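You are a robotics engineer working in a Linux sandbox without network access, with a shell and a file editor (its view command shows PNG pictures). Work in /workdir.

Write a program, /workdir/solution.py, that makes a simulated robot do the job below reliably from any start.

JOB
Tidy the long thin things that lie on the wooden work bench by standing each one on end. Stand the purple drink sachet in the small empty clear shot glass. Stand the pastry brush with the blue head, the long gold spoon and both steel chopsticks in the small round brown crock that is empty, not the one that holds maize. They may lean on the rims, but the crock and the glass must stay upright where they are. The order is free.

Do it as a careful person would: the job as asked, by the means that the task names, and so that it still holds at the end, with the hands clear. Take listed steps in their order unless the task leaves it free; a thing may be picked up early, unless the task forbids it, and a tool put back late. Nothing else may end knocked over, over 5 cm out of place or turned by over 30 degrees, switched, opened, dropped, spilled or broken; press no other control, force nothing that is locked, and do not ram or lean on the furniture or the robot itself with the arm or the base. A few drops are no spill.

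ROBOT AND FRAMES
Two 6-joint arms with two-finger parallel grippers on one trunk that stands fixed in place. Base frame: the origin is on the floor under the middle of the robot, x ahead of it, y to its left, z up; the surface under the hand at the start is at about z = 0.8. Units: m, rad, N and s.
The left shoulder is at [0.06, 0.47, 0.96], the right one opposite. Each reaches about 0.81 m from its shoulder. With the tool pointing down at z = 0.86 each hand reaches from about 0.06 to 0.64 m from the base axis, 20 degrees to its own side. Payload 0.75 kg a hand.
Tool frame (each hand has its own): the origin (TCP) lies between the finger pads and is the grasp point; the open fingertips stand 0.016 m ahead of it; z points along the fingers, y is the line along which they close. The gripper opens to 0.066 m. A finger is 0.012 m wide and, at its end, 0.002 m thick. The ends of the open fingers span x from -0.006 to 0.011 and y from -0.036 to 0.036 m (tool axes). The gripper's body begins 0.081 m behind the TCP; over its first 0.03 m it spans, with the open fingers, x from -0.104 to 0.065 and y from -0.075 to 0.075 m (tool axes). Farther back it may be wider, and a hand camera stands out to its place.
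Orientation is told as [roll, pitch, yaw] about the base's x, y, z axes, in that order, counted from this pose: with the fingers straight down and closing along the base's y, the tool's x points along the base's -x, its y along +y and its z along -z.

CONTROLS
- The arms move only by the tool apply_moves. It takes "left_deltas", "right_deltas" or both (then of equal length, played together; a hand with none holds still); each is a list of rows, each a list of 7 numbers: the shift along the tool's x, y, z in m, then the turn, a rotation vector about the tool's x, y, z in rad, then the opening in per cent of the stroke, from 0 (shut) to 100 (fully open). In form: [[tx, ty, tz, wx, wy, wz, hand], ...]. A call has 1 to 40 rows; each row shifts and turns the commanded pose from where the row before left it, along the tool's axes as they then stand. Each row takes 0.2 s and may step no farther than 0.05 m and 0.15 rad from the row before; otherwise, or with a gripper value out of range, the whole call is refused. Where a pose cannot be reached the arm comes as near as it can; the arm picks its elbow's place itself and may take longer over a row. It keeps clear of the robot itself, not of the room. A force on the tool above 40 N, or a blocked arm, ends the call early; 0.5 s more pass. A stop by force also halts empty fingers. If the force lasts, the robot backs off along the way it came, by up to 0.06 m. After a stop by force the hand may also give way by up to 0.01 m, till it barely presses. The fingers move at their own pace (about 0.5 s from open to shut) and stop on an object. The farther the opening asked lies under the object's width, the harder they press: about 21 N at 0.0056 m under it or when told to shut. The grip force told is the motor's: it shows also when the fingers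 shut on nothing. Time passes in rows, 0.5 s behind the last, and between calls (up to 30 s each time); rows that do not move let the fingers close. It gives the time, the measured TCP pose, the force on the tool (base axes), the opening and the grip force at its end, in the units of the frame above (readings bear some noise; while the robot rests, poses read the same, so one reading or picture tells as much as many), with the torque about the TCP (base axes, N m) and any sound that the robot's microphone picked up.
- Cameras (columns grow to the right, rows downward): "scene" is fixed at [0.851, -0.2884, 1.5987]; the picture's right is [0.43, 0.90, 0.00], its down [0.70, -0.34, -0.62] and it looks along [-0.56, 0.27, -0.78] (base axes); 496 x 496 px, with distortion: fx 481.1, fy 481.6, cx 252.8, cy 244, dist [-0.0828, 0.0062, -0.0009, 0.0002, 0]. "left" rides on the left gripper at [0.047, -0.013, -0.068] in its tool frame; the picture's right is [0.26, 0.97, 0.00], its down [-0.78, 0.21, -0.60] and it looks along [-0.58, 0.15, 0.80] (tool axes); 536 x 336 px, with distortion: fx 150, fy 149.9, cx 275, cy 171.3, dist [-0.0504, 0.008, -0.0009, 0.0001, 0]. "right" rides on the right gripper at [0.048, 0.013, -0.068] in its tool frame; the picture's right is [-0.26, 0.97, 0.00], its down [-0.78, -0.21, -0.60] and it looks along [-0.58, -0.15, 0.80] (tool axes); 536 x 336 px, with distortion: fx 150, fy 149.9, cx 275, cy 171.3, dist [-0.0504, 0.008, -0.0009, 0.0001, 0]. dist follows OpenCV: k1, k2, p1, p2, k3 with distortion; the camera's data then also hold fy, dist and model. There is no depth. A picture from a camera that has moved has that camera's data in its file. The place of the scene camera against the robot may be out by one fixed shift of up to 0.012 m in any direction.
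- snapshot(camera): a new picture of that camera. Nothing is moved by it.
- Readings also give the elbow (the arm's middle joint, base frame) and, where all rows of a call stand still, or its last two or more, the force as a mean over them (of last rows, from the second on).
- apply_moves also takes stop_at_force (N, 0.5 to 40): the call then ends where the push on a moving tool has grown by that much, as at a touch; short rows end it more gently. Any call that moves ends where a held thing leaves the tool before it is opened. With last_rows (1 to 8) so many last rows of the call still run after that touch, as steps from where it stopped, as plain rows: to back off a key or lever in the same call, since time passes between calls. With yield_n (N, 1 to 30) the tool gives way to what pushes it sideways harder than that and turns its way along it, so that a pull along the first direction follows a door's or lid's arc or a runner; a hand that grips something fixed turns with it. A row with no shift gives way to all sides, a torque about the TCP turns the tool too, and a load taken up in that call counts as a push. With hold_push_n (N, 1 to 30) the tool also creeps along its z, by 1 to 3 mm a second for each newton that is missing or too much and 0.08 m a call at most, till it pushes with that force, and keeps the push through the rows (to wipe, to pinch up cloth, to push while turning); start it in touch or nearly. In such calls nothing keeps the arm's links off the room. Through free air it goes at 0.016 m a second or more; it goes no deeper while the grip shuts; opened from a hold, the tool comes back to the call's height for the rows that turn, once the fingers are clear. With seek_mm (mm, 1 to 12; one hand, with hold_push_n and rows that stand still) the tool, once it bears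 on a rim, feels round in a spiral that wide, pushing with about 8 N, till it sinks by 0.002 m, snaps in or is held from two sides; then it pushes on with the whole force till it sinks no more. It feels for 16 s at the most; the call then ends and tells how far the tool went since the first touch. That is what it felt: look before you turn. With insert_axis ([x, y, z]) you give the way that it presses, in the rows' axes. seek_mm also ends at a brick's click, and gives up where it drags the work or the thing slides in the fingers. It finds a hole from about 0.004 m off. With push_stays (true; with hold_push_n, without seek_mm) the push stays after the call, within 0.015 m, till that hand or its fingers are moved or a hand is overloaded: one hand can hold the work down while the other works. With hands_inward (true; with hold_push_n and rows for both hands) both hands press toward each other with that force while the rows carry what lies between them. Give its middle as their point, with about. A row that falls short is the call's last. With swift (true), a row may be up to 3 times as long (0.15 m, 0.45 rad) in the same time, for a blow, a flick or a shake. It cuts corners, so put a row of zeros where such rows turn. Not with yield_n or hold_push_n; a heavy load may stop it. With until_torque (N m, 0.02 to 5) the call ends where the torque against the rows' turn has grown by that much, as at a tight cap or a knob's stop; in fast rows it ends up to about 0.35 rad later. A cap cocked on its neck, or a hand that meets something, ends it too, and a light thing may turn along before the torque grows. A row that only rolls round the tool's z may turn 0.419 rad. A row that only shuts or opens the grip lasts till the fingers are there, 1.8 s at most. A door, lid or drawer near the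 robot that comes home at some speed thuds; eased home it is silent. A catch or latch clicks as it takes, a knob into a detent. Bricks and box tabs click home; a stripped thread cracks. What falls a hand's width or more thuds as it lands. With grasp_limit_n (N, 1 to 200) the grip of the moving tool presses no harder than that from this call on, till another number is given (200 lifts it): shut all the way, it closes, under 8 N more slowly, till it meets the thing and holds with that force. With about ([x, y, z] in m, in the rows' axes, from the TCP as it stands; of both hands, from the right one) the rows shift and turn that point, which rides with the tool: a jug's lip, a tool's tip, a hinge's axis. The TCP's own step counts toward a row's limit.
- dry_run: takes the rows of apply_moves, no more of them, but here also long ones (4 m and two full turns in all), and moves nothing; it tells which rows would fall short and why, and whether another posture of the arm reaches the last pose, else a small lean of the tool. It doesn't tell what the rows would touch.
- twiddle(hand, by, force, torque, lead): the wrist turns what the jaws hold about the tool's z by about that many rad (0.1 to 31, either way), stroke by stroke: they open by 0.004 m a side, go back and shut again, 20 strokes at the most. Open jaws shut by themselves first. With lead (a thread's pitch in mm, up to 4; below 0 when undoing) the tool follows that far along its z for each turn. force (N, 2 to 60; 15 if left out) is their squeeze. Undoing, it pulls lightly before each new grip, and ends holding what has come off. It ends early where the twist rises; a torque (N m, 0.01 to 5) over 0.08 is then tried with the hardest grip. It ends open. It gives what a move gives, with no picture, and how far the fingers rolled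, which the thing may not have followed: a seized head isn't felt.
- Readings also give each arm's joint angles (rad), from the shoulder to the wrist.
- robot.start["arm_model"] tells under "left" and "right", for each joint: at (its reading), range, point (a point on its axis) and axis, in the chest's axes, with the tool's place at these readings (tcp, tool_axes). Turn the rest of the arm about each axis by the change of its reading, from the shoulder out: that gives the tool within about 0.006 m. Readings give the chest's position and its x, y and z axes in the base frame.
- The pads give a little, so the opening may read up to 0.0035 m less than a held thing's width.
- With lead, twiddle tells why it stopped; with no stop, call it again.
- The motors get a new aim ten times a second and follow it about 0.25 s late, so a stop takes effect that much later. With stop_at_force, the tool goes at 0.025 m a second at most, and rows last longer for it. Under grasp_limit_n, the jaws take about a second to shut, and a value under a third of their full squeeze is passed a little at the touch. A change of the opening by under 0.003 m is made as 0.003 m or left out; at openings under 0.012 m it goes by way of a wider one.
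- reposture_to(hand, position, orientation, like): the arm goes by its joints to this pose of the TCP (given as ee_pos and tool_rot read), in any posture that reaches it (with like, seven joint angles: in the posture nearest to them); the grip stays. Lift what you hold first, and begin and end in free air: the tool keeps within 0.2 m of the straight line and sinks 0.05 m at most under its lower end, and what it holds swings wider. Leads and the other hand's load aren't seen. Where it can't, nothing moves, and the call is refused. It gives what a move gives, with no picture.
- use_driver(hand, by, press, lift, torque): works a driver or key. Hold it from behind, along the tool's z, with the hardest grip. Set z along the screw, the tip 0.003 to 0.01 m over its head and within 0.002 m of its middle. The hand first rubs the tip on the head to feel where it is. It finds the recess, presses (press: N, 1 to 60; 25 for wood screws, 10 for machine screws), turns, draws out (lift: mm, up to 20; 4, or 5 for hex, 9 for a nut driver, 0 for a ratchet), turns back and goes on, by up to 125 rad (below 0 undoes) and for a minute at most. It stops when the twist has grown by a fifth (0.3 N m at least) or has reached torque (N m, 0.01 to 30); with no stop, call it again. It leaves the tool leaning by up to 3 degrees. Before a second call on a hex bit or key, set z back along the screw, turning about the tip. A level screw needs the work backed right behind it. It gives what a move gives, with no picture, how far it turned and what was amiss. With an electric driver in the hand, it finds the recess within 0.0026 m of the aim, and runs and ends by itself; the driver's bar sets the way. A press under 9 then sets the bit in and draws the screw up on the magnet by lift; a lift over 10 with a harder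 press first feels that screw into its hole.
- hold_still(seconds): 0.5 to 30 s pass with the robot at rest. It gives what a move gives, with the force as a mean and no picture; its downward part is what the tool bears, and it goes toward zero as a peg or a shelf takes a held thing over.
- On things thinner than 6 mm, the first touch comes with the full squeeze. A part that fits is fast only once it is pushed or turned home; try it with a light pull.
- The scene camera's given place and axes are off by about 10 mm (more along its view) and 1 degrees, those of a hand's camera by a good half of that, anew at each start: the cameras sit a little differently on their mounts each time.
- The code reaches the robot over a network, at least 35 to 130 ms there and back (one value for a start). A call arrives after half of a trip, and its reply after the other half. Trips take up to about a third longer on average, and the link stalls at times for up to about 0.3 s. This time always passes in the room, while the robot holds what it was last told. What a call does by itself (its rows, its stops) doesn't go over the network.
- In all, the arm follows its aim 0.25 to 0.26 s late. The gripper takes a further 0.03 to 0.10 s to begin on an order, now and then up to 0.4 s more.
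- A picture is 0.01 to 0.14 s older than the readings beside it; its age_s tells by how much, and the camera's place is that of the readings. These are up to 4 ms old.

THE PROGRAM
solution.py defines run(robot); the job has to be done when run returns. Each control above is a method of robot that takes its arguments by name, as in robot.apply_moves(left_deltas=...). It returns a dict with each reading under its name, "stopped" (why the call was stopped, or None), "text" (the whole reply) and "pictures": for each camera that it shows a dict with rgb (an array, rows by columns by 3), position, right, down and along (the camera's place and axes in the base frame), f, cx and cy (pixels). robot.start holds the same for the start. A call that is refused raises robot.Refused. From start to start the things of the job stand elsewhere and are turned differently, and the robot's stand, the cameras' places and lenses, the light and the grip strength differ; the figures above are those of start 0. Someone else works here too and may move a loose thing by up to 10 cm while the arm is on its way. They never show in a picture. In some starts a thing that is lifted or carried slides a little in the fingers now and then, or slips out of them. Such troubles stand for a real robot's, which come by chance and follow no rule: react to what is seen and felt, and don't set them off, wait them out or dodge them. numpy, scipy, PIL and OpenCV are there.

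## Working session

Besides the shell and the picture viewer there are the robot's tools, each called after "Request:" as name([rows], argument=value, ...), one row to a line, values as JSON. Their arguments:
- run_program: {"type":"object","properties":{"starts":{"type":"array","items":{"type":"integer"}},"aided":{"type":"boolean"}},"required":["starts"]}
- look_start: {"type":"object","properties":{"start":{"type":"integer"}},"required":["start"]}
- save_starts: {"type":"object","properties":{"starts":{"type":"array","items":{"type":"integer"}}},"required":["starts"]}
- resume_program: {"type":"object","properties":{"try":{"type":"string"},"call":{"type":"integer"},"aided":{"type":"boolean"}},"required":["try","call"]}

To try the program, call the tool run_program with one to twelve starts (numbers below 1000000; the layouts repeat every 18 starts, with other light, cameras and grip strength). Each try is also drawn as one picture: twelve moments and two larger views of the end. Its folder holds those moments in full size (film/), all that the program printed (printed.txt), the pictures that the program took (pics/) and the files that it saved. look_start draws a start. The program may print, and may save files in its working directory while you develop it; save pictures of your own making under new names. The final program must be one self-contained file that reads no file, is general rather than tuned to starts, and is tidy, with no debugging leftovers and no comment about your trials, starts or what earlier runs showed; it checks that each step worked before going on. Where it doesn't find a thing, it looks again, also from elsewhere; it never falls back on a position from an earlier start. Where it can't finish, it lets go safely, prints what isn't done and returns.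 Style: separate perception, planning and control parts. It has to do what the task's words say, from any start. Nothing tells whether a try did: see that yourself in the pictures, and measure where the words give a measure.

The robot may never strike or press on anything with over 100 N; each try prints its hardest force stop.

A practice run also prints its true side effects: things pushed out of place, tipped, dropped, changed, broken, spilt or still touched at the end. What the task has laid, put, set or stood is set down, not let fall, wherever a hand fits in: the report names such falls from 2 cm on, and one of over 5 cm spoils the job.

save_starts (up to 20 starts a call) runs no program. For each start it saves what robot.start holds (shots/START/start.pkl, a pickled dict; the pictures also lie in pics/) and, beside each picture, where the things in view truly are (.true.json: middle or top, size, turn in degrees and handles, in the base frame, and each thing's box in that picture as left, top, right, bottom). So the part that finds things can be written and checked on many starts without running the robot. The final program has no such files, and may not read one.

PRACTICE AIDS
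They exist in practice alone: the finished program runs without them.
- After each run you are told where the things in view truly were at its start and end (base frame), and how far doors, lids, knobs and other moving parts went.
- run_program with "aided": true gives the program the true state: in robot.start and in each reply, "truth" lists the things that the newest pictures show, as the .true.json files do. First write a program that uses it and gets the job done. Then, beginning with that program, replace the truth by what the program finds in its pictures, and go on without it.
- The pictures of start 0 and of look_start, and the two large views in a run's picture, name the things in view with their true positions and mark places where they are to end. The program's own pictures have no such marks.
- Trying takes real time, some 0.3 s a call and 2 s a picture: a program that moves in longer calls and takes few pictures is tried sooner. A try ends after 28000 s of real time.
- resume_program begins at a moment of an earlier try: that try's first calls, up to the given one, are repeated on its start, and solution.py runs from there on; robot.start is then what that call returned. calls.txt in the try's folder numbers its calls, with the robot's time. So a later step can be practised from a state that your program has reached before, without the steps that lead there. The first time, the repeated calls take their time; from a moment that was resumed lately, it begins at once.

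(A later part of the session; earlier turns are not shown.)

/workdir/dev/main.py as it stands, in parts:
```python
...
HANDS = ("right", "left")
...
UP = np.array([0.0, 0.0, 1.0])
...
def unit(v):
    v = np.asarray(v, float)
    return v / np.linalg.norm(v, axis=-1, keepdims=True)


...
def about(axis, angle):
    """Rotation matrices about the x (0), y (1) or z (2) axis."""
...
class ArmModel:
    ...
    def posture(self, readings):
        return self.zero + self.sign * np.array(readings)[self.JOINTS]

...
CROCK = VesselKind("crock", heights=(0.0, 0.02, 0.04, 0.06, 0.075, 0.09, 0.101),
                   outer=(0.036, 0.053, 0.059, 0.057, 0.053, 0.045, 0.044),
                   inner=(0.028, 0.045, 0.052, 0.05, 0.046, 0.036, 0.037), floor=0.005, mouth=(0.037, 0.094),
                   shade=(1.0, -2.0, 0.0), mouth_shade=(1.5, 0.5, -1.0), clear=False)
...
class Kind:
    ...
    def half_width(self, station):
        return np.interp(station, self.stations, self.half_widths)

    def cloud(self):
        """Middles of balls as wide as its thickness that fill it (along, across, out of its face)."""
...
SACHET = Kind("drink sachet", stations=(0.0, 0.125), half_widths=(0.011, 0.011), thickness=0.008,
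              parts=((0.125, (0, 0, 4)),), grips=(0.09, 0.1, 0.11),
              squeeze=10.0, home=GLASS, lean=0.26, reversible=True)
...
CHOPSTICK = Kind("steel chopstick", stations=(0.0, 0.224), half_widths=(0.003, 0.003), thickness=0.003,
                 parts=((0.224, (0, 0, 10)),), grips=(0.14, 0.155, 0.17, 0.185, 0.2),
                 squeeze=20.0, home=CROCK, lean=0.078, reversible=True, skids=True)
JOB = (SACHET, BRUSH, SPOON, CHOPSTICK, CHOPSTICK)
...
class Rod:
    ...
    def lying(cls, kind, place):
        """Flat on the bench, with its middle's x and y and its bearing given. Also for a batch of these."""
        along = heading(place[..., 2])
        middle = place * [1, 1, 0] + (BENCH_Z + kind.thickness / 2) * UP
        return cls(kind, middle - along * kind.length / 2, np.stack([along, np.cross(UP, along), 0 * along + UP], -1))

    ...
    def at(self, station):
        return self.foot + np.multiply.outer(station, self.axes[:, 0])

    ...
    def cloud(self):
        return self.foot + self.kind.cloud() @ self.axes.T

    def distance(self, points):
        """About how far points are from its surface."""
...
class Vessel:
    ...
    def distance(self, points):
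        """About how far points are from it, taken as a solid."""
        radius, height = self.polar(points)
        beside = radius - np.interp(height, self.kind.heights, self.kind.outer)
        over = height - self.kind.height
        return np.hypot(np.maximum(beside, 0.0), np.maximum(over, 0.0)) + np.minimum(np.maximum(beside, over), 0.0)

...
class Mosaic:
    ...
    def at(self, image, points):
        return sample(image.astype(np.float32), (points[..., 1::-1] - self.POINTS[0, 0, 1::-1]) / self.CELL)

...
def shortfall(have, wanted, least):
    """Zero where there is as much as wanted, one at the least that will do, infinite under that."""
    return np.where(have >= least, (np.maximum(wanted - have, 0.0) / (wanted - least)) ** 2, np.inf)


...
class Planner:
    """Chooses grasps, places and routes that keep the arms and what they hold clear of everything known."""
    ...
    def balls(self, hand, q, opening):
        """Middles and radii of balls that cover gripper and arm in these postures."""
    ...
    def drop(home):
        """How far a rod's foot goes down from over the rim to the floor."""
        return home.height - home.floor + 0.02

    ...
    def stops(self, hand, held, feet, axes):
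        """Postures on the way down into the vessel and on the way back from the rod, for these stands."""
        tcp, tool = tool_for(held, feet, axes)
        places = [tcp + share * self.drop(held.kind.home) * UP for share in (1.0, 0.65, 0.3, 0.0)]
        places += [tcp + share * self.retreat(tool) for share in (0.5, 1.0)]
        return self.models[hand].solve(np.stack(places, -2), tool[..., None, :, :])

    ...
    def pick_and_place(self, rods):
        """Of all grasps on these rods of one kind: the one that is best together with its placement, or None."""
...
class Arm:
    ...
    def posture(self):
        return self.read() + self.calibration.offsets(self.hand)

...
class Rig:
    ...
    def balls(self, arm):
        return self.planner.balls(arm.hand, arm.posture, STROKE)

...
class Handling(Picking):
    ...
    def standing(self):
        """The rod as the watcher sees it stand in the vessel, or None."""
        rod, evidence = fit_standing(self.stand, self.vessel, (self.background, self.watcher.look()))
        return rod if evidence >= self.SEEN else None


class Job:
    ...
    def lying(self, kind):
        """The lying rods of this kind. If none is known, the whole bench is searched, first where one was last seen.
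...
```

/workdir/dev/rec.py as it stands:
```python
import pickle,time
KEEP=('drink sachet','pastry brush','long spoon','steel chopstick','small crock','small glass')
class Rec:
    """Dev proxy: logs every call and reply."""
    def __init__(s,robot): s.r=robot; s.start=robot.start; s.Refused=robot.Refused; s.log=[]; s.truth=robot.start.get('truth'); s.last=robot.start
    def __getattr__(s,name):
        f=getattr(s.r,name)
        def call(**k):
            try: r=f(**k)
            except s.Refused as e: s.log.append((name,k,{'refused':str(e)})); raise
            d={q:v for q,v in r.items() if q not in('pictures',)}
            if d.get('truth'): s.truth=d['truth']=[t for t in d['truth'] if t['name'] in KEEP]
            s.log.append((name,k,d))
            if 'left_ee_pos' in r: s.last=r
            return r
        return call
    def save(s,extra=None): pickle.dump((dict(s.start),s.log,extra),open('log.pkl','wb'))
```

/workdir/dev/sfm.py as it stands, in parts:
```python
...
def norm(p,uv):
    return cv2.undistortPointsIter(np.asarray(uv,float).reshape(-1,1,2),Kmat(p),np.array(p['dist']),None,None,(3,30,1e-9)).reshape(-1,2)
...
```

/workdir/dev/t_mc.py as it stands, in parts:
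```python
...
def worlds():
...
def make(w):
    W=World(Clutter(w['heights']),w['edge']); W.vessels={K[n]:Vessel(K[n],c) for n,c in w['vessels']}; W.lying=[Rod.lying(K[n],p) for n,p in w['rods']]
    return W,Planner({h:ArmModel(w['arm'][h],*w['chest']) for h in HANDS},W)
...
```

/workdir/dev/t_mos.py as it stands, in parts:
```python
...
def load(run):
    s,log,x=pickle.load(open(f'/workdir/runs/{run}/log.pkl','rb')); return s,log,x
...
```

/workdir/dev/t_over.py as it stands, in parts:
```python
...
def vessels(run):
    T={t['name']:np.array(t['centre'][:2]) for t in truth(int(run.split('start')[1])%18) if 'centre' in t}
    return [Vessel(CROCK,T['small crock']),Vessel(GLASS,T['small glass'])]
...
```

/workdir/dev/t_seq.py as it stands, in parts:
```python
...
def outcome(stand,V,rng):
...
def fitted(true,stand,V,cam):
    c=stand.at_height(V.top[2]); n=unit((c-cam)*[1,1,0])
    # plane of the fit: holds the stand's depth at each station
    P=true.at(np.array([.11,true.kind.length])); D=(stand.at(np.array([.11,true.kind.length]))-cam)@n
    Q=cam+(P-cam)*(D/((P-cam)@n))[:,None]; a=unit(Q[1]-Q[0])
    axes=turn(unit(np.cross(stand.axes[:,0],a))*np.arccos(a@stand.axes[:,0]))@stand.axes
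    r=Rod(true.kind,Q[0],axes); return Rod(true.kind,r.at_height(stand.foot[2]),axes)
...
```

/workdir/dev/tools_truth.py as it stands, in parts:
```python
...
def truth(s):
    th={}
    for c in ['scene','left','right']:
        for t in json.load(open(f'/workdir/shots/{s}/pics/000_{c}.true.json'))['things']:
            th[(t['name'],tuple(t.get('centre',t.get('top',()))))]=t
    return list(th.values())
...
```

View /tmp/a.png

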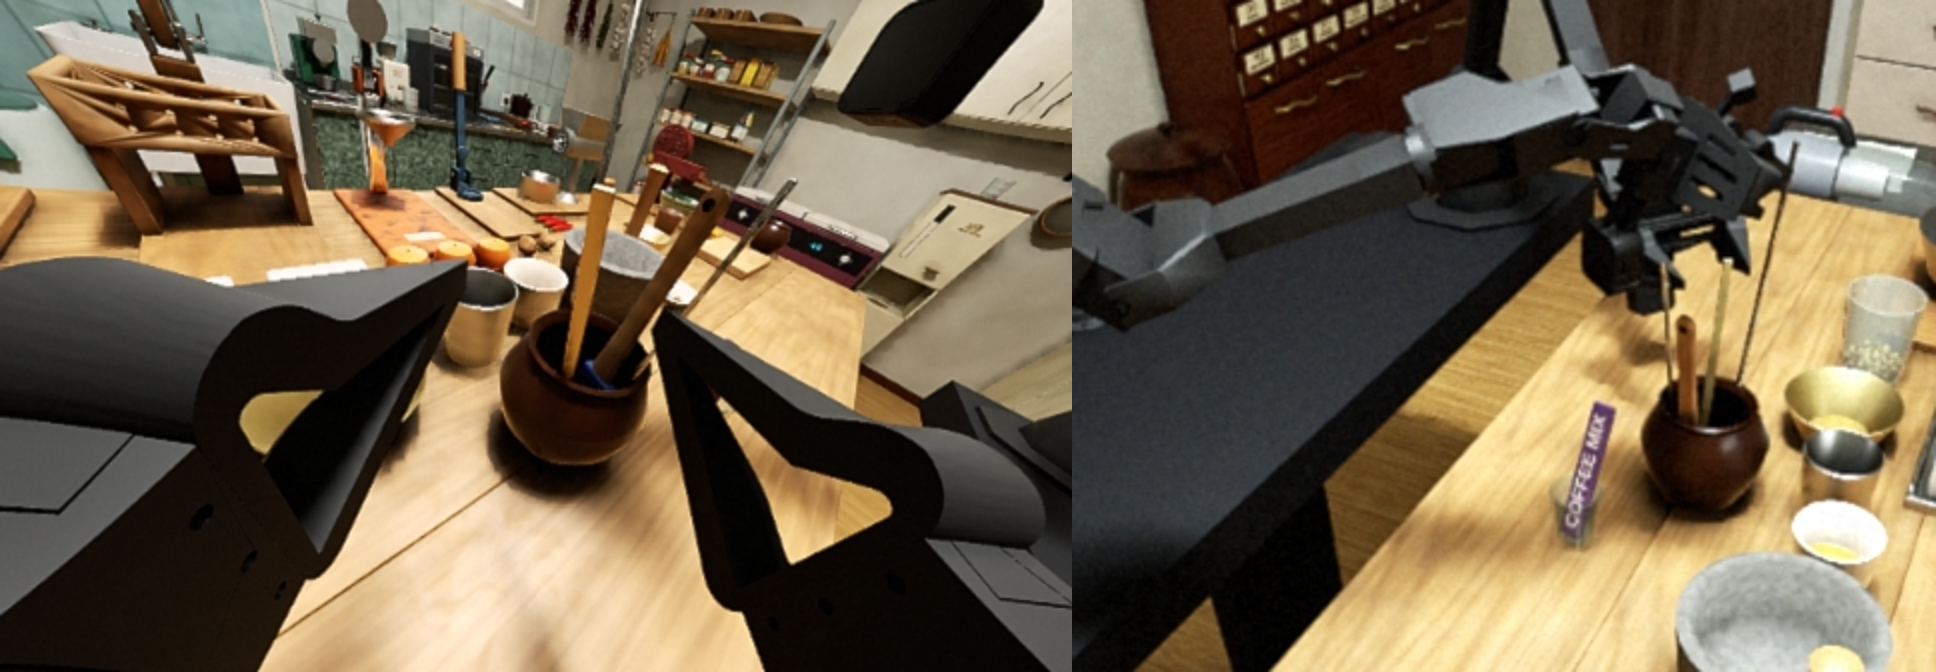

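```bash
cd /workdir/dev && export OMP_NUM_THREADS=1 && cat t_mos.py | head -30; cat spy.py; cat > t_force2.py <<'E'
from t_mos import *
import glob,os
bins=[.2,.4,.5,.6,.7,.8,.9,1,1.2,1.5,3]
print(bins)
for run in sorted(os.listdir('/workdir/runs')):
    if run<'014': continue
    try: s,log,x=load(run); cal=x['cal']
    except Exception as e: continue
    out=[]
    for h in HANDS:
        m=cal.arms[h]; v=[(3.5,0)]
        for n,k,r in log:
            if h+'_deltas' in k and 'refused' not in r:
                q=m.posture(r[h+'_joint angles']); F=np.array(r[h+'_ft_force']); 
                v.append((q[2],np.linalg.norm(F)))
        v=np.array(v); out.append(' '.join('%2.0f'%v[(v[:,0]>=a)&(v[:,0]<b),1].max(initial=0) for a,b in zip(bins,bins[1:])))
    print(run[:12].ljust(12),*out,sep=' | ')
print(m.upper,m.fore,m.hand, cal.arms['right'].posture([0.745, 0.745, 0.0, 0.611, 0.356, 0.677, 2.772]))
E
python t_force2.py
```

```text
from t_ortho import *
def load(run):
    s,log,x=pickle.load(open(f'/workdir/runs/{run}/log.pkl','rb')); return s,log,x
if __name__=='__main__':
    ims=[]
    for run in sys.argv[1:]:
        s,log,x=load(run); cal=x['cal']; pics=x['pics']
        for h in HANDS: v=cal.values[h]; print(h,np.degrees(v[:6]),v[6:9]*1000,np.degrees(v[9:]))
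        G=grid(); acc=0;W=1e-9
        for p in pics:
            u=p.project(G); d=np.linalg.norm(G-p.place,axis=-1)
            w=(sample(p.free.astype(np.float32),u)>.99)*((p.place[2]-.8)/d**2)**4
            acc=acc+sample(p.rgb,u)*w[...,None]; W=W+w
        im=(acc/W[...,None]).astype(np.uint8); draw_truth(im,int(run.split('start')[1])); ims.append(im)
    cv2.imwrite('pics/a.png',np.vstack(ims)[...,::-1])
"""Dev wrapper: runs main.run with logging of calls and of the perception's results."""
import main,pickle,time,traceback
from main import *
from rec import Rec
def run(robot):
    rb=Rec(robot); EV=[]; X=dict(ev=EV); t0=time.process_time()
    def spy(owner,name,show):
        f=getattr(owner,name)
        def g(*a,**k):
            r=f(*a,**k)
            txt=show(r,*a,**k)
            if txt: print(txt,end='',flush=True)
            return r
        setattr(owner,name,g)
    def ev(name,*a): EV.append((name,len(rb.log),rb.truth)+a)
    def held(r,held,pose,vessel,pics):
        ev('held',r,held,pose,vessel,pics); return ' H%.2f,%.0f'%(r[1],1000*np.linalg.norm(r[0].foot-held.foot))
    def standing(r,rod,vessel,pics):
        ev('standing',r,rod,vessel,pics); return ' S%.2f,%.0fdeg'%(r[1],np.degrees(np.arccos(r[0].axes[2,0])))
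    def found(r,m,kind,known):
        ev('found',r,m.pictures,kind,list(known)); return ' %s%.2f'%(kind.name.split()[-1][:2],r[1])
    def lying(r,rod,pics,leeway):
        if leeway==0: ev('aim',r,rod,pics); return ' A%.2f'%mean_evidence(*r[1:])
    def cands(r,kind,pics,lo,hi):
        if r: ev('vessel',r,pics); return ' %s%.2f/%.2f'%(kind.name[-5:-3],r[0][1],r[1][1] if len(r)>1 else 0)
    def init(r,h,rig,g,tw,st):
        ev('plan',g,st); X['cal']=rig.calibration; X['clutter']=rig.world.clutter.heights
        return '\n[%d] %s %s%+d t%.0f s%.0f l%.0f b%.0f w%.0f'%(len(rb.log),g.rod.kind.name.split()[-1][:5],g.hand[0],-np.sign(g.held.axes[0,0]),np.degrees(np.arcsin(-g.held.axes[2,0])),1000*g.station,np.degrees(np.arccos(st.axes[2,0])),np.degrees(np.arctan2(st.axes[1,0],st.axes[0,0])),np.degrees(np.arccos(np.clip(-unit(st.axes[:2,2])@unit(st.axes[:2,0]),-1,1))))
    spy(main,'fit_held',held); spy(main,'fit_standing',standing); spy(Mosaic,'find_lying',found); spy(main,'fit_lying',lying); spy(main,'empty_vessels',cands); spy(Handling,'__init__',init)
    spy(Picking,'pick',lambda r,h:' g%.1f'%(1000*h.arm.gap)); spy(Rig,'calibrate',lambda r,rig,p:(X.update(pics=p),'cal %d'%r)[1])
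    Picture.__getstate__=lambda p:{k:v for k,v in p.__dict__.items() if k!='tones'}
    def settle(r,arm,tcp,tool,speed,tol,point=np.zeros(3)):
        here,axes=arm.pose; m=(here+axes@point-tcp-tool@point); ev('settle',m,bool(np.any(point)))
        if np.linalg.norm(m*[1,1,.5])>.005: return ' miss%s'%np.round(1000*m)
    spy(Arm,'settle',settle)
    import json; opts=json.load(open('/workdir/dev/opts.json'))
    if opts.get('shift'):
        done=set(); take=Job.take_up; pin=Planner.pinches
        def take_up(job,rods):
            if rods[0].kind in done or rods[0].kind==CHOPSTICK: return take(job,rods)
            done.add(rods[0].kind); P=job.rig.planner
            def once(r): del P.pick_and_place
            P.pick_and_place=once; P.forced=True
            return take(job,rods)
        Job.take_up=take_up; rng=np.random.default_rng()
        def pinches(P,rod):
            if not P.__dict__.pop('forced',0): return pin(P,rod)
            skew=rng.choice([.35,.7]); roll=rng.random()<.5; st=rng.uniform(0,rod.kind.length*.7) if rod.kind!=SPOON else .12
            return sorted([g for g in pin(P,rod) if bool(g.roll)==roll and abs(g.skew)==skew and abs(g.held.axes[2,0])>.3],key=lambda g:g.cost+100*abs(g.station-st))[:6]
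        Planner.pinches=pinches
    spy(Planner,'shift',lambda r,P,rod:r and (ev('shift',r),'\n[%d] shift %s %+d t%.0f r%.1f k%.2f s%.0f %s'%(len(rb.log),rod.kind.name[-5:],-np.sign(r[0].held.axes[0,0]),np.degrees(np.arcsin(-r[0].held.axes[2,0])),r[0].roll,r[0].skew,1000*r[0].station,np.round(r[1][:2]*1000)))[1])
    try: main.run(rb)
    except Exception: traceback.print_exc()
    finally: print('cpu %.0f'%(time.process_time()-t0)); rb.save(X)
[0.2, 0.4, 0.5, 0.6, 0.7, 0.8, 0.9, 1, 1.2, 1.5, 3]
016_start293 |  0  0  0  0  0 25 24 22 22 19 |  0  0  0  0  0 22 21 17 18 19
016_start296 |  0  0  0  0  0 26  7 25 25 20 |  0  0  0  0  0 24 22 24 18 17
016_start297 |  0  0  0  0 22 22 23 18 18 20 |  0  0  0 27  9 25 24 24 18 15
016_start302 |  0  0  0  0 21 23 20 19 19 19 |  0  0  0  0  0 25  0 18 17 19
017_start293 |  0  0  0 28  7 28 24 23 23 18 |  0  0  0  0  0 23 20 20 19 17
017_start294 |  0  0  0  0  0 26 22 22 19 28 |  0  0  0  0  0 28 16 25 20 20
017_start298 |  0 22 19 15  9 23 23 19 22 18 |  0  0  0  0  0 26  0 21 20 17
017_start300 |  0  0  0  0  0 27 24 22 23 24 |  0  0  0  0 27 27  0 22 19 19
023_start104 |  0  0  0  0  0 22  0 19 19 30 |  0  0  0  0  0 24  9 19 18 24
023_start104 |  0  0  0 29 24 25 26 21 20 21 |  0  0  0  0  0 25 21 21 19 18
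023_start104 |  0  0  0  0 23 25 23 24 22 14 |  0  0  0  0 24 23 19 22 21 18
023_start14  |  0  0  0  0  0 23 19 20 20 24 |  0  0  0  0  0 25 15 21 20 16
023_start308 |  0  0  0  0 21 24 24 21 17 19 |  0  0  0  0  0 28  0 22 21 25
023_start8   |  0  0  0 28  0 28 25 22 22 16 |  0  0  0  0  0 26 22 23 19 18
026_start406 |  0  0 30 24 22 23 21 23 18 18 |  0  0  0  0  0 25  0 21 18 17
026_start408 |  0  0  0  0  0 27 12 22 21 20 |  0  0  0  0  0 27 22 22 21 20
027_start408 |  0  0  0 13 32  0 28 20 19 16 |  0  0  0  0  0  0  0 22 20 19
028_start406 |  0  0  0  0  0  0  0 18  0 15 |  0  0  0  0  0  0  0 20 22 15
033_start500 |  0  0  0  0 21 24  0 19 20 30 |  0  0  0  0  0 24 20 24 19 16
033_start505 |  0  0 26 24 22 26  0 21 18 16 |  0  0  0  0 24 25 26 21 18 18
033_start506 |  0  0  0  0  0 22 21 22 19 17 |  0  0  0  0  0 27 25 23 21 21
033_start508 |  0  0  0  0 26 24 22 20 20 18 |  0  0  0  0  0 25 22 22 19 19
0.30587216705202586 0.2999977071628248 0.19981774195785115 [ 0.75 -0.63  0.42  0.36  0.68  2.77]
```

```bash
cd /workdir/dev && cat tworld.py; echo ------; cat t_seq.py; echo ------; cat t_mc5.py; echo -----; cat t_mc4.py; cat sub.py
```

```text
from main import *
KINDS={k.name:k for k in (SACHET,BRUSH,SPOON,CHOPSTICK)}
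def truth_world(T,shift=(0,0)):
    X,Y=np.meshgrid(Clutter.X,Clutter.Y,indexing='ij'); H=np.zeros_like(X); w=World(None)
    for t in T:
        if 'centre' not in t or 'size' not in t: continue
        c=np.array(t['centre'][:2])+shift
        if t['name'] in KINDS: w.lying.append(Rod.lying(KINDS[t['name']],np.r_[c,np.radians(t['yaw'])+np.pi]))
        elif t['name']=='small crock': w.vessels[CROCK]=Vessel(CROCK,c)
        elif t['name']=='small glass': w.vessels[GLASS]=Vessel(GLASS,c)
        else: H=np.maximum(H,(np.hypot(X-c[0],Y-c[1])<max(t['size'][:2])/2+.003)*t['foot_top_z'][1])
    w.clutter=Clutter(H); return w
------
"""Offline: whole placing sequence with random true outcomes; true clearance of the hand."""
from t_mc import *
import multiprocessing as mp
def outcome(stand,V,rng):
    k=stand.kind; lean=np.arccos(stand.axes[2,0]); b=np.arctan2(stand.axes[1,0],stand.axes[0,0])
    rim=stand.at_height(V.top[2]); rb=np.arctan2(*(rim[:2]-V.centre)[::-1]); rr=np.linalg.norm(rim[:2]-V.centre)+.0015
    if k==CHOPSTICK:
        new=np.radians(rng.uniform(20,35) if rng.random()<.45 else rng.uniform(5,9)); db=np.radians(rng.normal()*22)
    else: new=lean+np.radians(rng.uniform(0,6)); db=np.radians(rng.normal()*7)
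    rim=V.top+rr*heading(rb+db*.6)
    axes=turn(np.cross(UP,heading(b+db))*(new-lean))@about(2,db)@stand.axes
    r=Rod(k,rim,axes); return Rod(k,r.at_height(stand.foot[2]),axes)
def fitted(true,stand,V,cam):
    c=stand.at_height(V.top[2]); n=unit((c-cam)*[1,1,0])
    # plane of the fit: holds the stand's depth at each station
    P=true.at(np.array([.11,true.kind.length])); D=(stand.at(np.array([.11,true.kind.length]))-cam)@n
    Q=cam+(P-cam)*(D/((P-cam)@n))[:,None]; a=unit(Q[1]-Q[0])
    axes=turn(unit(np.cross(stand.axes[:,0],a))*np.arccos(a@stand.axes[:,0]))@stand.axes
    r=Rod(true.kind,Q[0],axes); return Rod(true.kind,r.at_height(stand.foot[2]),axes)
def one(a):
    n,seed=a; w=worlds()[n]; W,P=make(w); rng=np.random.default_rng(seed*100+n); V=W.vessels[CROCK]; truth=[]; out=[]
    for kind in JOB:
        rods=[r for r in W.lying if r.kind==kind]
        plan=P.pick_and_place(rods)
        if plan is None: out.append((n,kind.name,None)); break
        g,pl=plan; st=pl.rod; W.lying.remove(min(rods,key=lambda r:np.linalg.norm(r.middle-g.rod.middle)))
        if kind==SACHET: W.standing.append(st); continue
        q=P.stops(g.hand,g.held,st.foot,st.axes); m,r=P.balls(g.hand,q,2*kind.half_width(.1)+P.RELEASE_GAP)
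        clr=min([(t.distance(m)-r).min() for t in truth],default=1)
        pts=st.cloud()+np.linspace(0,P.drop(CROCK),9)[:,None,None]*UP
        rc=min([t.distance(pts).min()-kind.thickness/2 for t in truth if t.kind!=CHOPSTICK],default=1)
        out.append((n,kind.name,clr,rc,np.degrees(np.arcsin(-g.held.axes[2,0])),g.station,g.cost+pl.cost,np.degrees(np.arccos(st.axes[2,0]))))
        if clr<.01:
            t=min(truth,key=lambda t:(t.distance(m)-r).min()); D=t.distance(m)-r; i,j=np.unravel_index(D.argmin(),D.shape)
            ds=lambda t:'l%.0f b%.0f top%s'%(np.degrees(np.arccos(t.axes[2,0])),np.degrees(np.arctan2(t.axes[1,0],t.axes[0,0])),np.round(1000*(t.at(t.kind.length)-V.top)))
            f=[s for s in W.standing if s.kind==t.kind][0]
            print(n,'%.0f stop%d ball%d'%(1000*clr,i,j),t.kind.name[-5:],ds(t),'fit',ds(f),'%.0f'%(1000*(f.distance(m)-r).min()),'t%.0f s%.0f'%(out[-1][4],1000*g.station),flush=True)
        true=outcome(st,V,rng); truth.append(true)
        side=st.axes[:,1]*[1,1,0]; side=unit(side)*(1 if side[0]<0 else -1)
        cam=V.top+about(2,rng.normal()*.4)@side*.18+.08*UP
        fit=fitted(true,st,V,cam)
        if hasattr(W,'note_standing'): W.note_standing(fit,st,cam)
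        else:
            W.standing.append(fit)
            if fit.distance(st.at(kind.length))>.02: W.standing.append(st)
    return out
if __name__=='__main__':
    with mp.Pool(2) as p: R=[o for r in p.map(one,[(n,s) for n in sorted(worlds()) for s in range(int(sys.argv[1]))]) for o in r]
    print('no plan',[(r[0],r[1][-5:]) for r in R if r[2] is None])
    for k in ('pastry brush','long spoon','steel chopstick'):
        A=np.array([r[2:] for r in R if r[1]==k and r[2] is not None])
        print(k[-5:],len(A),'hand<0: %d <8mm: %d | rod<0: %d <4mm: %d'%((A[:,0]<0).sum(),(A[:,0]<.008).sum(),(A[:,1]<0).sum(),(A[:,1]<.004).sum()),'tilt',sorted(Counter(np.round(A[:,2]).astype(int).tolist()).items()),'st',sorted(Counter(np.round(1000*A[:,3]).astype(int).tolist()).items()),'cost %.2f max %.2f'%(A[:,4].mean(),A[:,4].max()),'lean %.1f'%A[:,5].mean())
------
from t_mc import *
ws=worlds(); bad=pickle.load(open('/tmp/bad.pkl','rb'))+[(5,'drink sachet',np.array([.593,-.087,1.38]))]
def pinches(P,rod):
    kind=rod.kind; out=[]
    for hand,side,tilt,roll,st in itertools.product(HANDS,(-1,1),np.radians([-40,-25,-12,0,12,25,40]),(0,.2,-.2),np.linspace(.012,kind.length-.012,7)):
        axes=grip_axes(side,tilt); held=Rod(kind,lowest_tip(side,tilt)+axes@[-st,0,kind.thickness/2],axes)
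        op=2*(kind.half_width(st)+.005)
        tcp,tool=tool_for(held,rod.foot+op/2*abs(np.sin(roll))*UP,rod.axes@about(0,roll))
        q=P.models[hand].solve(tcp+np.outer([0,.5*P.HOVER,P.HOVER],UP),tool); c=P.strain(hand,q).max()
        if np.isfinite(c):
            c+=P.crowding(hand,q,op,rod)+5*abs(roll)
            if np.isfinite(c): out.append((c,hand,side,tilt,roll,st,tcp,tool,op))
    return sorted(out,key=lambda o:o[0])
ok=0
for n,name,place in bad:
    W,P=make(ws[n]); r=Rod.lying(K[name],place); W.lying=[]; t0=time.time()
    o=pinches(P,r); ok+=bool(o)
    print(n,name[-6:],place,len(o),o and '%.2f %s %d tilt %.2f roll %.2f st %.3f'%o[0][:6],'%.1fs'%(time.time()-t0),flush=True)
print(ok,len(bad))
-----
from t_mc import *
ws=worlds(); bad=pickle.load(open('/tmp/bad.pkl','rb'))
for i in map(int,sys.argv[1:]):
    n,name,place=bad[i]; W,P=make(ws[n]); rod=Rod.lying(K[name],place)
    r0=W.lying[0]; W.lying=[]
    pp=P.pick_and_place([r0]); g=pp[0]
    print(n,place,[v.centre for v in W.vessels.values()],'orig',r0.place,g.hand,-np.sign(g.held.axes[0,0]),'%.0f'%np.degrees(np.arcsin(-g.held.axes[2,0])),g.station,'%.2f %.2f'%(g.cost,pp[1].cost))
    here=P.distance_but_for(rod,rod.cloud())
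    for length,slant in itertools.product((-0.035,-0.06,-0.085),(0,.4,-.4)):
        pull=length*rod.axes@[np.sin(slant),np.cos(slant),0]
        swept=rod.cloud()+np.linspace(.2*pull,pull,5)[:,None]
        rk=[k.cost for k in P.rakes(rod,pull)]
        m=replace(rod,foot=rod.foot+pull)
        print('  ',pull[:2],'swept',(P.distance_but_for(rod,swept)<np.minimum(here,.006)).sum(),'rakes',len(rk),'%.2f'%min(rk,default=99),'grasps',len(list(P.grasps(m))),bool(P.pick_and_place([m])))
def sub(f,a,b,n=1):
    f='/workdir/'+f; s=open(f).read(); assert s.count(a)==n,(f,a,s.count(a)); open(f,'w').write(s.replace(a,b))
```

```bash
cd /workdir && cat src/p3_world.py
```

```text
# ----------------------------------------------------------------------------------------------------------------
# The things of the job, and what is known about where they are
# ----------------------------------------------------------------------------------------------------------------

@dataclass(frozen=True)
class VesselKind:
    """A round vessel: its radii at some heights over the bench, and how the tones step at its outline and mouth."""
    name: str
    heights: tuple
    outer: tuple
    inner: tuple
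    floor: float
    mouth: tuple
    shade: tuple
    mouth_shade: tuple
    clear: bool

    @property
    def height(self):
        return self.heights[-1]


CROCK = VesselKind("crock", heights=(0.0, 0.02, 0.04, 0.06, 0.075, 0.09, 0.101),
                   outer=(0.036, 0.053, 0.059, 0.057, 0.053, 0.045, 0.044),
                   inner=(0.028, 0.045, 0.052, 0.05, 0.046, 0.036, 0.037), floor=0.005, mouth=(0.037, 0.094),
                   shade=(1.0, -2.0, 0.0), mouth_shade=(1.5, 0.5, -1.0), clear=False)
GLASS = VesselKind("shot glass", heights=(0.0, 0.057), outer=(0.019, 0.0235), inner=(0.014, 0.0205), floor=0.008,
                   mouth=(0.023, 0.057), shade=(13.0, 6.0, 0.0), mouth_shade=(13.0, 6.0, 0.0), clear=True)


@dataclass(frozen=True)
class Kind:
    """A long thing. Stations are measured from its foot, the end that it is to stand on.

    Each part has the station where it ends and a tint: weights under which its tones exceed the bench's by one or more.
    It is stood with the given lean; a steel tip skids unless it is set right on the floor and all but upright.
    """
    name: str
    stations: tuple
    half_widths: tuple
    thickness: float
    parts: tuple
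    grips: tuple
    squeeze: float
    home: VesselKind
    lean: float
    reversible: bool
    skids: bool = False

    @property
    def length(self):
        return self.stations[-1]

    @property
    def marks(self):
        """The stations at which its outline is looked for."""
        return np.linspace(0.002, self.length - 0.002, round(self.length / 0.004))

    def split(self, stations):
        """For each part: which of these stations it holds, and its tint."""
        starts = [0.0] + [end for end, _ in self.parts]
        return [((stations >= start) & (stations < end), tint) for start, (end, tint) in zip(starts, self.parts)]

    def half_width(self, station):
        return np.interp(station, self.stations, self.half_widths)

    def cloud(self):
        """Middles of balls as wide as its thickness that fill it (along, across, out of its face)."""
        radius = self.thickness / 2
        points = []
        for station in np.linspace(radius, self.length - radius, round(self.length / 0.006)):
            side = max(self.half_width(station) - radius, 0.0)
            points += [(station, across, 0.0) for across in np.linspace(-side, side, 1 + int(side / 0.003))]
        return np.array(points)


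SACHET = Kind("drink sachet", stations=(0.0, 0.125), half_widths=(0.011, 0.011), thickness=0.008,
              parts=((0.125, (0, 0, 4)),), grips=(0.09, 0.1, 0.11),
              squeeze=10.0, home=GLASS, lean=0.26, reversible=True)
BRUSH = Kind("pastry brush", stations=(0.0, 0.058, 0.059, 0.095, 0.206),
             half_widths=(0.018, 0.018, 0.0125, 0.009, 0.0085), thickness=0.011,
             parts=((0.058, (0, 0, 2.5)), (0.206, None)), grips=(0.14, 0.155, 0.17, 0.185),
             squeeze=20.0, home=CROCK, lean=0.16, reversible=False)
SPOON = Kind("long spoon", stations=(0.0, 0.005, 0.012, 0.025, 0.038, 0.045, 0.05, 0.211),
             half_widths=(0.003, 0.012, 0.017, 0.02, 0.017, 0.012, 0.0035, 0.0035), thickness=0.005,
             parts=((0.05, None), (0.211, (0, -15, 0))), grips=(0.14, 0.155, 0.17, 0.185),
             squeeze=20.0, home=CROCK, lean=0.21, reversible=False)
CHOPSTICK = Kind("steel chopstick", stations=(0.0, 0.224), half_widths=(0.003, 0.003), thickness=0.003,
                 parts=((0.224, (0, 0, 10)),), grips=(0.14, 0.155, 0.17, 0.185, 0.2),
                 squeeze=20.0, home=CROCK, lean=0.078, reversible=True, skids=True)
JOB = (SACHET, BRUSH, SPOON, CHOPSTICK, CHOPSTICK)


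@dataclass(eq=False)
class Rod:
    """A long thing at a place. The columns of `axes` run along it from the foot, across it and out of its face."""
    kind: Kind
    foot: np.ndarray
    axes: np.ndarray

    @classmethod
    def lying(cls, kind, place):
        """Flat on the bench, with its middle's x and y and its bearing given. Also for a batch of these."""
        along = heading(place[..., 2])
        middle = place * [1, 1, 0] + (BENCH_Z + kind.thickness / 2) * UP
        return cls(kind, middle - along * kind.length / 2, np.stack([along, np.cross(UP, along), 0 * along + UP], -1))

    @property
    def place(self):
        return np.r_[self.middle[:2], np.arctan2(self.axes[1, 0], self.axes[0, 0])]

    @property
    def middle(self):
        return self.at(self.kind.length / 2)

    @property
    def sway(self):
        """How far from here a standing rod's top may be: the more it leans, the farther it slides along the rim."""
        return 0.025 + 0.45 * self.kind.length * np.linalg.norm(self.axes[:2, 0])

    def at(self, station):
        return self.foot + np.multiply.outer(station, self.axes[:, 0])

    def at_height(self, z):
        return self.at((z - self.foot[2]) / self.axes[2, 0])

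    def shifted(self, shift):
        return Rod(self.kind, self.foot + shift, self.axes)

    def reversed(self):
        return Rod(self.kind, self.at(self.kind.length), self.axes * [-1, -1, 1])

    def placed(self, origin, axes):
        """This rod, given in a frame, in the base frame."""
        return Rod(self.kind, origin + axes @ self.foot, axes @ self.axes)

    def seen_from(self, origin, axes):
        return Rod(self.kind, (self.foot - origin) @ axes, axes.T @ self.axes)

    def cloud(self):
        return self.foot + self.kind.cloud() @ self.axes.T

    def distance(self, points):
        """About how far points are from its surface."""
        along, across, out = np.moveaxis((points - self.foot) @ self.axes, -1, 0)
        radius = self.kind.thickness / 2
        nearest = np.clip(along, radius, self.kind.length - radius)
        beside = np.maximum(np.abs(across) - np.maximum(self.kind.half_width(nearest) - radius, 0.0), 0.0)
        return np.sqrt((along - nearest) ** 2 + beside ** 2 + out ** 2) - radius


@dataclass(eq=False)
class Vessel:
    kind: VesselKind
    centre: np.ndarray

    @property
    def top(self):
        """The middle of its rim."""
        return np.r_[self.centre, BENCH_Z + self.kind.height]

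    def polar(self, points):
        return np.hypot(points[..., 0] - self.centre[0], points[..., 1] - self.centre[1]), points[..., 2] - BENCH_Z

    def distance(self, points):
        """About how far points are from it, taken as a solid."""
        radius, height = self.polar(points)
        beside = radius - np.interp(height, self.kind.heights, self.kind.outer)
        over = height - self.kind.height
        return np.hypot(np.maximum(beside, 0.0), np.maximum(over, 0.0)) + np.minimum(np.maximum(beside, over), 0.0)

    def room(self, points):
        """How far points in it or over it are from its wall."""
        radius, height = self.polar(points)
        beside = np.interp(height, self.kind.heights, self.kind.inner) - radius
        over = height - self.kind.height
        return np.where(over > 0, np.hypot(np.maximum(beside, 0.0), over), beside)


class Clutter:
    """The other things on the bench, as a map of heights."""

    CELL = 0.006
    X = np.arange(0.24, 0.86, CELL)
    Y = np.arange(-0.72, 0.72, CELL)
    Z = np.arange(BENCH_Z + CELL / 2, 1.14, CELL)

    def __init__(self, heights):
        self.heights = heights
        free = self.Z > heights[..., None]
        self.field = ((ndimage.distance_transform_edt(free) - 0.5) * self.CELL).astype(np.float32)

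    def distance(self, points):
        cells = np.rint((points - [self.X[0], self.Y[0], self.Z[0]]) / self.CELL).astype(int)
        inside = np.clip(cells, 0, np.array(self.field.shape) - 1)
        beyond = np.linalg.norm(cells - inside, axis=-1) * self.CELL
        return np.hypot(np.maximum(self.field[inside[..., 0], inside[..., 1], inside[..., 2]], 0.0), beyond)


def overhang(edge, points):
    """How far points lie out over the bench's front edge, whose x is given as a polynomial of y."""
    return np.polyval(edge, points[..., 1]) - points[..., 0]


@dataclass
class World:
    """What is known of the bench and its front edge.

    `standing` holds the poses in which rods stand in the vessels, or may stand, and which the hands keep clear of.
    """
    clutter: Clutter
    edge: np.ndarray = None
    vessels: dict = field(default_factory=dict)
    lying: list = field(default_factory=list)
    standing: list = field(default_factory=list)

    @property
    def things(self):
        return [*self.vessels.values(), *self.lying, *self.standing]
```

```bash
cd /workdir/dev && export OMP_NUM_THREADS=1 && sed -n 1,25p t_mc.py; cat > t_elbow.py <<'E'
from t_seq import *
VAR={'old':lambda b:shortfall(b,.95,.3),'hard':lambda b:shortfall(b,.95,.55),'soft':lambda b:shortfall(b,.95,.3)+12*shortfall(b,.7,.3),'both':lambda b:2*shortfall(b,.95,.5)}
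def one(a):
    n,seed,var=a
    def strain(self,hand,q):
        low, high = self.models[hand].limits.T
        elbow = VAR[var](q[..., 2]) + shortfall(-q[..., 2], -2.25, -2.5)
        wrist = shortfall(q[..., 4], 0.6, 0.22) + shortfall(-q[..., 4], -1.7, -1.95)
        return shortfall(np.minimum(q - low, high - q).min(-1), 0.2, 0.07) + elbow + wrist
    Planner.strain=strain
    w=worlds()[n]; W,P=make(w); rng=np.random.default_rng(seed*100+n); V=W.vessels[CROCK]; truth=[]; out=[]
    for kind in JOB:
        rods=[r for r in W.lying if r.kind==kind]
        plan=P.pick_and_place(rods)
        if plan is None: out.append((n,kind.name,None)); break
        g,pl=plan; st=pl.rod; W.lying.remove(min(rods,key=lambda r:np.linalg.norm(r.middle-g.rod.middle)))
        q=P.stops(g.hand,g.held,st.foot,st.axes); m,r=P.balls(g.hand,q,2*kind.half_width(.1)+P.RELEASE_GAP)
        clr=min([(t.distance(m)-r).min() for t in truth],default=1)
        pts=st.cloud()+np.linspace(0,P.drop(CROCK),9)[:,None,None]*UP
        rc=min([t.distance(pts).min()-kind.thickness/2 for t in truth if t.kind!=CHOPSTICK],default=1)
        out.append((n,kind.name,clr,rc,q[:,2].min(),g.posture[2],g.cost+pl.cost,np.degrees(np.arccos(st.axes[2,0]))))
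        if kind==SACHET: W.standing.append(st); continue
        true=outcome(st,V,rng); truth.append(true)
        side=st.axes[:,1]*[1,1,0]; side=unit(side)*(1 if side[0]<0 else -1)
        cam=V.top+about(2,rng.normal()*.4)@side*.18+.08*UP
        fit=fitted(true,st,V,cam); W.standing.append(fit)
        if fit.distance(st.at(kind.length))>.02: W.standing.append(st)
    return out
if __name__=='__main__':
  for var in sys.argv[2:]:
    with mp.Pool(2) as p: R=[o for r in p.map(one,[(n,s,var) for n in sorted(worlds()) for s in range(int(sys.argv[1]))]) for o in r]
    print(var,'no plan',[(r[0],r[1][-5:]) for r in R if r[2] is None])
    for k in ('drink sachet','pastry brush','long spoon','steel chopstick'):
        A=np.array([r[2:] for r in R if r[1]==k and r[2] is not None])
        print('  ',k[-5:],len(A),'hand<0: %d <8mm: %d | rod<0: %d <4mm: %d'%((A[:,0]<0).sum(),(A[:,0]<.008).sum(),(A[:,1]<0).sum(),(A[:,1]<.004).sum()),'bend',np.sort(A[:,2])[:6].round(2),'grasp',A[:,3].min().round(2),'cost %.2f max %.2f'%(A[:,4].mean(),A[:,4].max()),'lean %.1f'%A[:,5].mean(),flush=True)
E
cd /workdir && time python dev/t_elbow.py 3 old hard soft both
```

```text
"""Monte Carlo: move each rod by 4..10 cm, see if a plan exists."""
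from t_mos import *
import main,glob,os,time
from main import *
np.set_printoptions(precision=3,suppress=True,linewidth=170)
def worlds():
    if os.path.exists('/tmp/worlds.pkl'): return pickle.load(open('/tmp/worlds.pkl','rb'))
    out={}
    for d in sorted(glob.glob('/workdir/runs/01[124]*')):
        n=int(d.split('start')[1])%18
        s,log,x=load(os.path.basename(d))
        f=[e for e in x['ev'] if e[0]=='found'][:5]
        known=f[4][6]+[f[4][3][0]]
        m=Mosaic(x['pics'])
        out[n]=dict(name=os.path.basename(d),arm=s['arm_model'],chest=(np.array(s['chest position']),np.array(s['chest axes'])),edge=m.edge,heights=m.clutter(known).heights,
                    vessels=[(t.kind.name,t.centre) for t in known if isinstance(t,Vessel)],rods=[(t.kind.name,t.place) for t in known if isinstance(t,Rod)])
    pickle.dump(out,open('/tmp/worlds.pkl','wb')); return out
K={k.name:k for k in (SACHET,BRUSH,SPOON,CHOPSTICK,CROCK,GLASS)}
def make(w):
    W=World(Clutter(w['heights']),w['edge']); W.vessels={K[n]:Vessel(K[n],c) for n,c in w['vessels']}; W.lying=[Rod.lying(K[n],p) for n,p in w['rods']]
    return W,Planner({h:ArmModel(w['arm'][h],*w['chest']) for h in HANDS},W)
def cases(w,W,rng,count):
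    base=list(W.lying)
    for k,rod in enumerate(base):
        n=0
old no plan []
   achet 54 hand<0: 0 <8mm: 0 | rod<0: 0 <4mm: 0 bend [0.59 0.59 0.59 0.64 0.64 0.64] grasp 0.99 cost 0.74 max 3.84 lean 14.9
   brush 54 hand<0: 0 <8mm: 0 | rod<0: 0 <4mm: 0 bend [0.69 0.69 0.69 0.79 0.79 0.79] grasp 1.35 cost 0.59 max 1.87 lean 9.2
   spoon 54 hand<0: 0 <8mm: 0 | rod<0: 3 <4mm: 12 bend [0.83 0.83 0.83 0.9  0.9  0.97] grasp 1.03 cost 0.99 max 2.65 lean 12.0
   stick 108 hand<0: 0 <8mm: 2 | rod<0: 3 <4mm: 12 bend [0.46 0.51 0.51 0.51 0.71 0.71] grasp 0.59 cost 1.42 max 5.24 lean 4.5
hard no plan [(10, 'stick'), (10, 'stick'), (10, 'stick')]
   achet 54 hand<0: 0 <8mm: 0 | rod<0: 0 <4mm: 0 bend [0.76 0.76 0.76 0.81 0.81 0.81] grasp 1.13 cost 0.76 max 3.84 lean 14.9
   brush 54 hand<0: 0 <8mm: 0 | rod<0: 0 <4mm: 0 bend [0.91 0.91 0.91 0.91 0.91 0.91] grasp 1.35 cost 0.60 max 1.87 lean 9.2
   spoon 54 hand<0: 0 <8mm: 0 | rod<0: 2 <4mm: 11 bend [0.83 0.83 0.9  0.9  0.97 0.97] grasp 1.03 cost 0.93 max 1.75 lean 12.0
   stick 105 hand<0: 1 <8mm: 3 | rod<0: 5 <4mm: 16 bend [0.61 0.71 0.71 0.82 0.85 0.85] grasp 0.65 cost 1.52 max 5.92 lean 4.5
soft no plan []
   achet 54 hand<0: 0 <8mm: 0 | rod<0: 0 <4mm: 0 bend [0.76 0.76 0.76 0.81 0.81 0.81] grasp 1.13 cost 0.75 max 3.84 lean 14.9
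   brush 54 hand<0: 0 <8mm: 0 | rod<0: 0 <4mm: 0 bend [0.69 0.69 0.69 0.79 0.79 0.79] grasp 1.35 cost 0.59 max 1.87 lean 9.2
   spoon 54 hand<0: 0 <8mm: 0 | rod<0: 3 <4mm: 12 bend [0.83 0.83 0.83 0.9  0.9  0.97] grasp 1.03 cost 0.99 max 2.65 lean 12.0
   stick 108 hand<0: 0 <8mm: 2 | rod<0: 3 <4mm: 14 bend [0.62 0.71 0.71 0.71 0.71 0.77] grasp 0.59 cost 1.54 max 8.79 lean 4.5
both no plan []
   achet 54 hand<0: 0 <8mm: 0 | rod<0: 0 <4mm: 0 bend [0.76 0.76 0.76 0.81 0.81 0.81] grasp 1.13 cost 0.77 max 3.84 lean 14.9
   brush 54 hand<0: 0 <8mm: 0 | rod<0: 0 <4mm: 0 bend [0.91 0.91 0.91 0.91 0.91 0.91] grasp 1.35 cost 0.60 max 1.87 lean 9.2
   spoon 54 hand<0: 0 <8mm: 0 | rod<0: 2 <4mm: 12 bend [0.92 0.92 0.97 0.97 0.97 1.03] grasp 1.03 cost 0.93 max 1.75 lean 12.0
   stick 108 hand<0: 1 <8mm: 3 | rod<0: 5 <4mm: 18 bend [0.71 0.71 0.77 0.77 0.77 0.83] grasp 0.62 cost 1.71 max 8.18 lean 4.5
real	5m7.076s
user	9m6.668s
sys	0m9.996s
```

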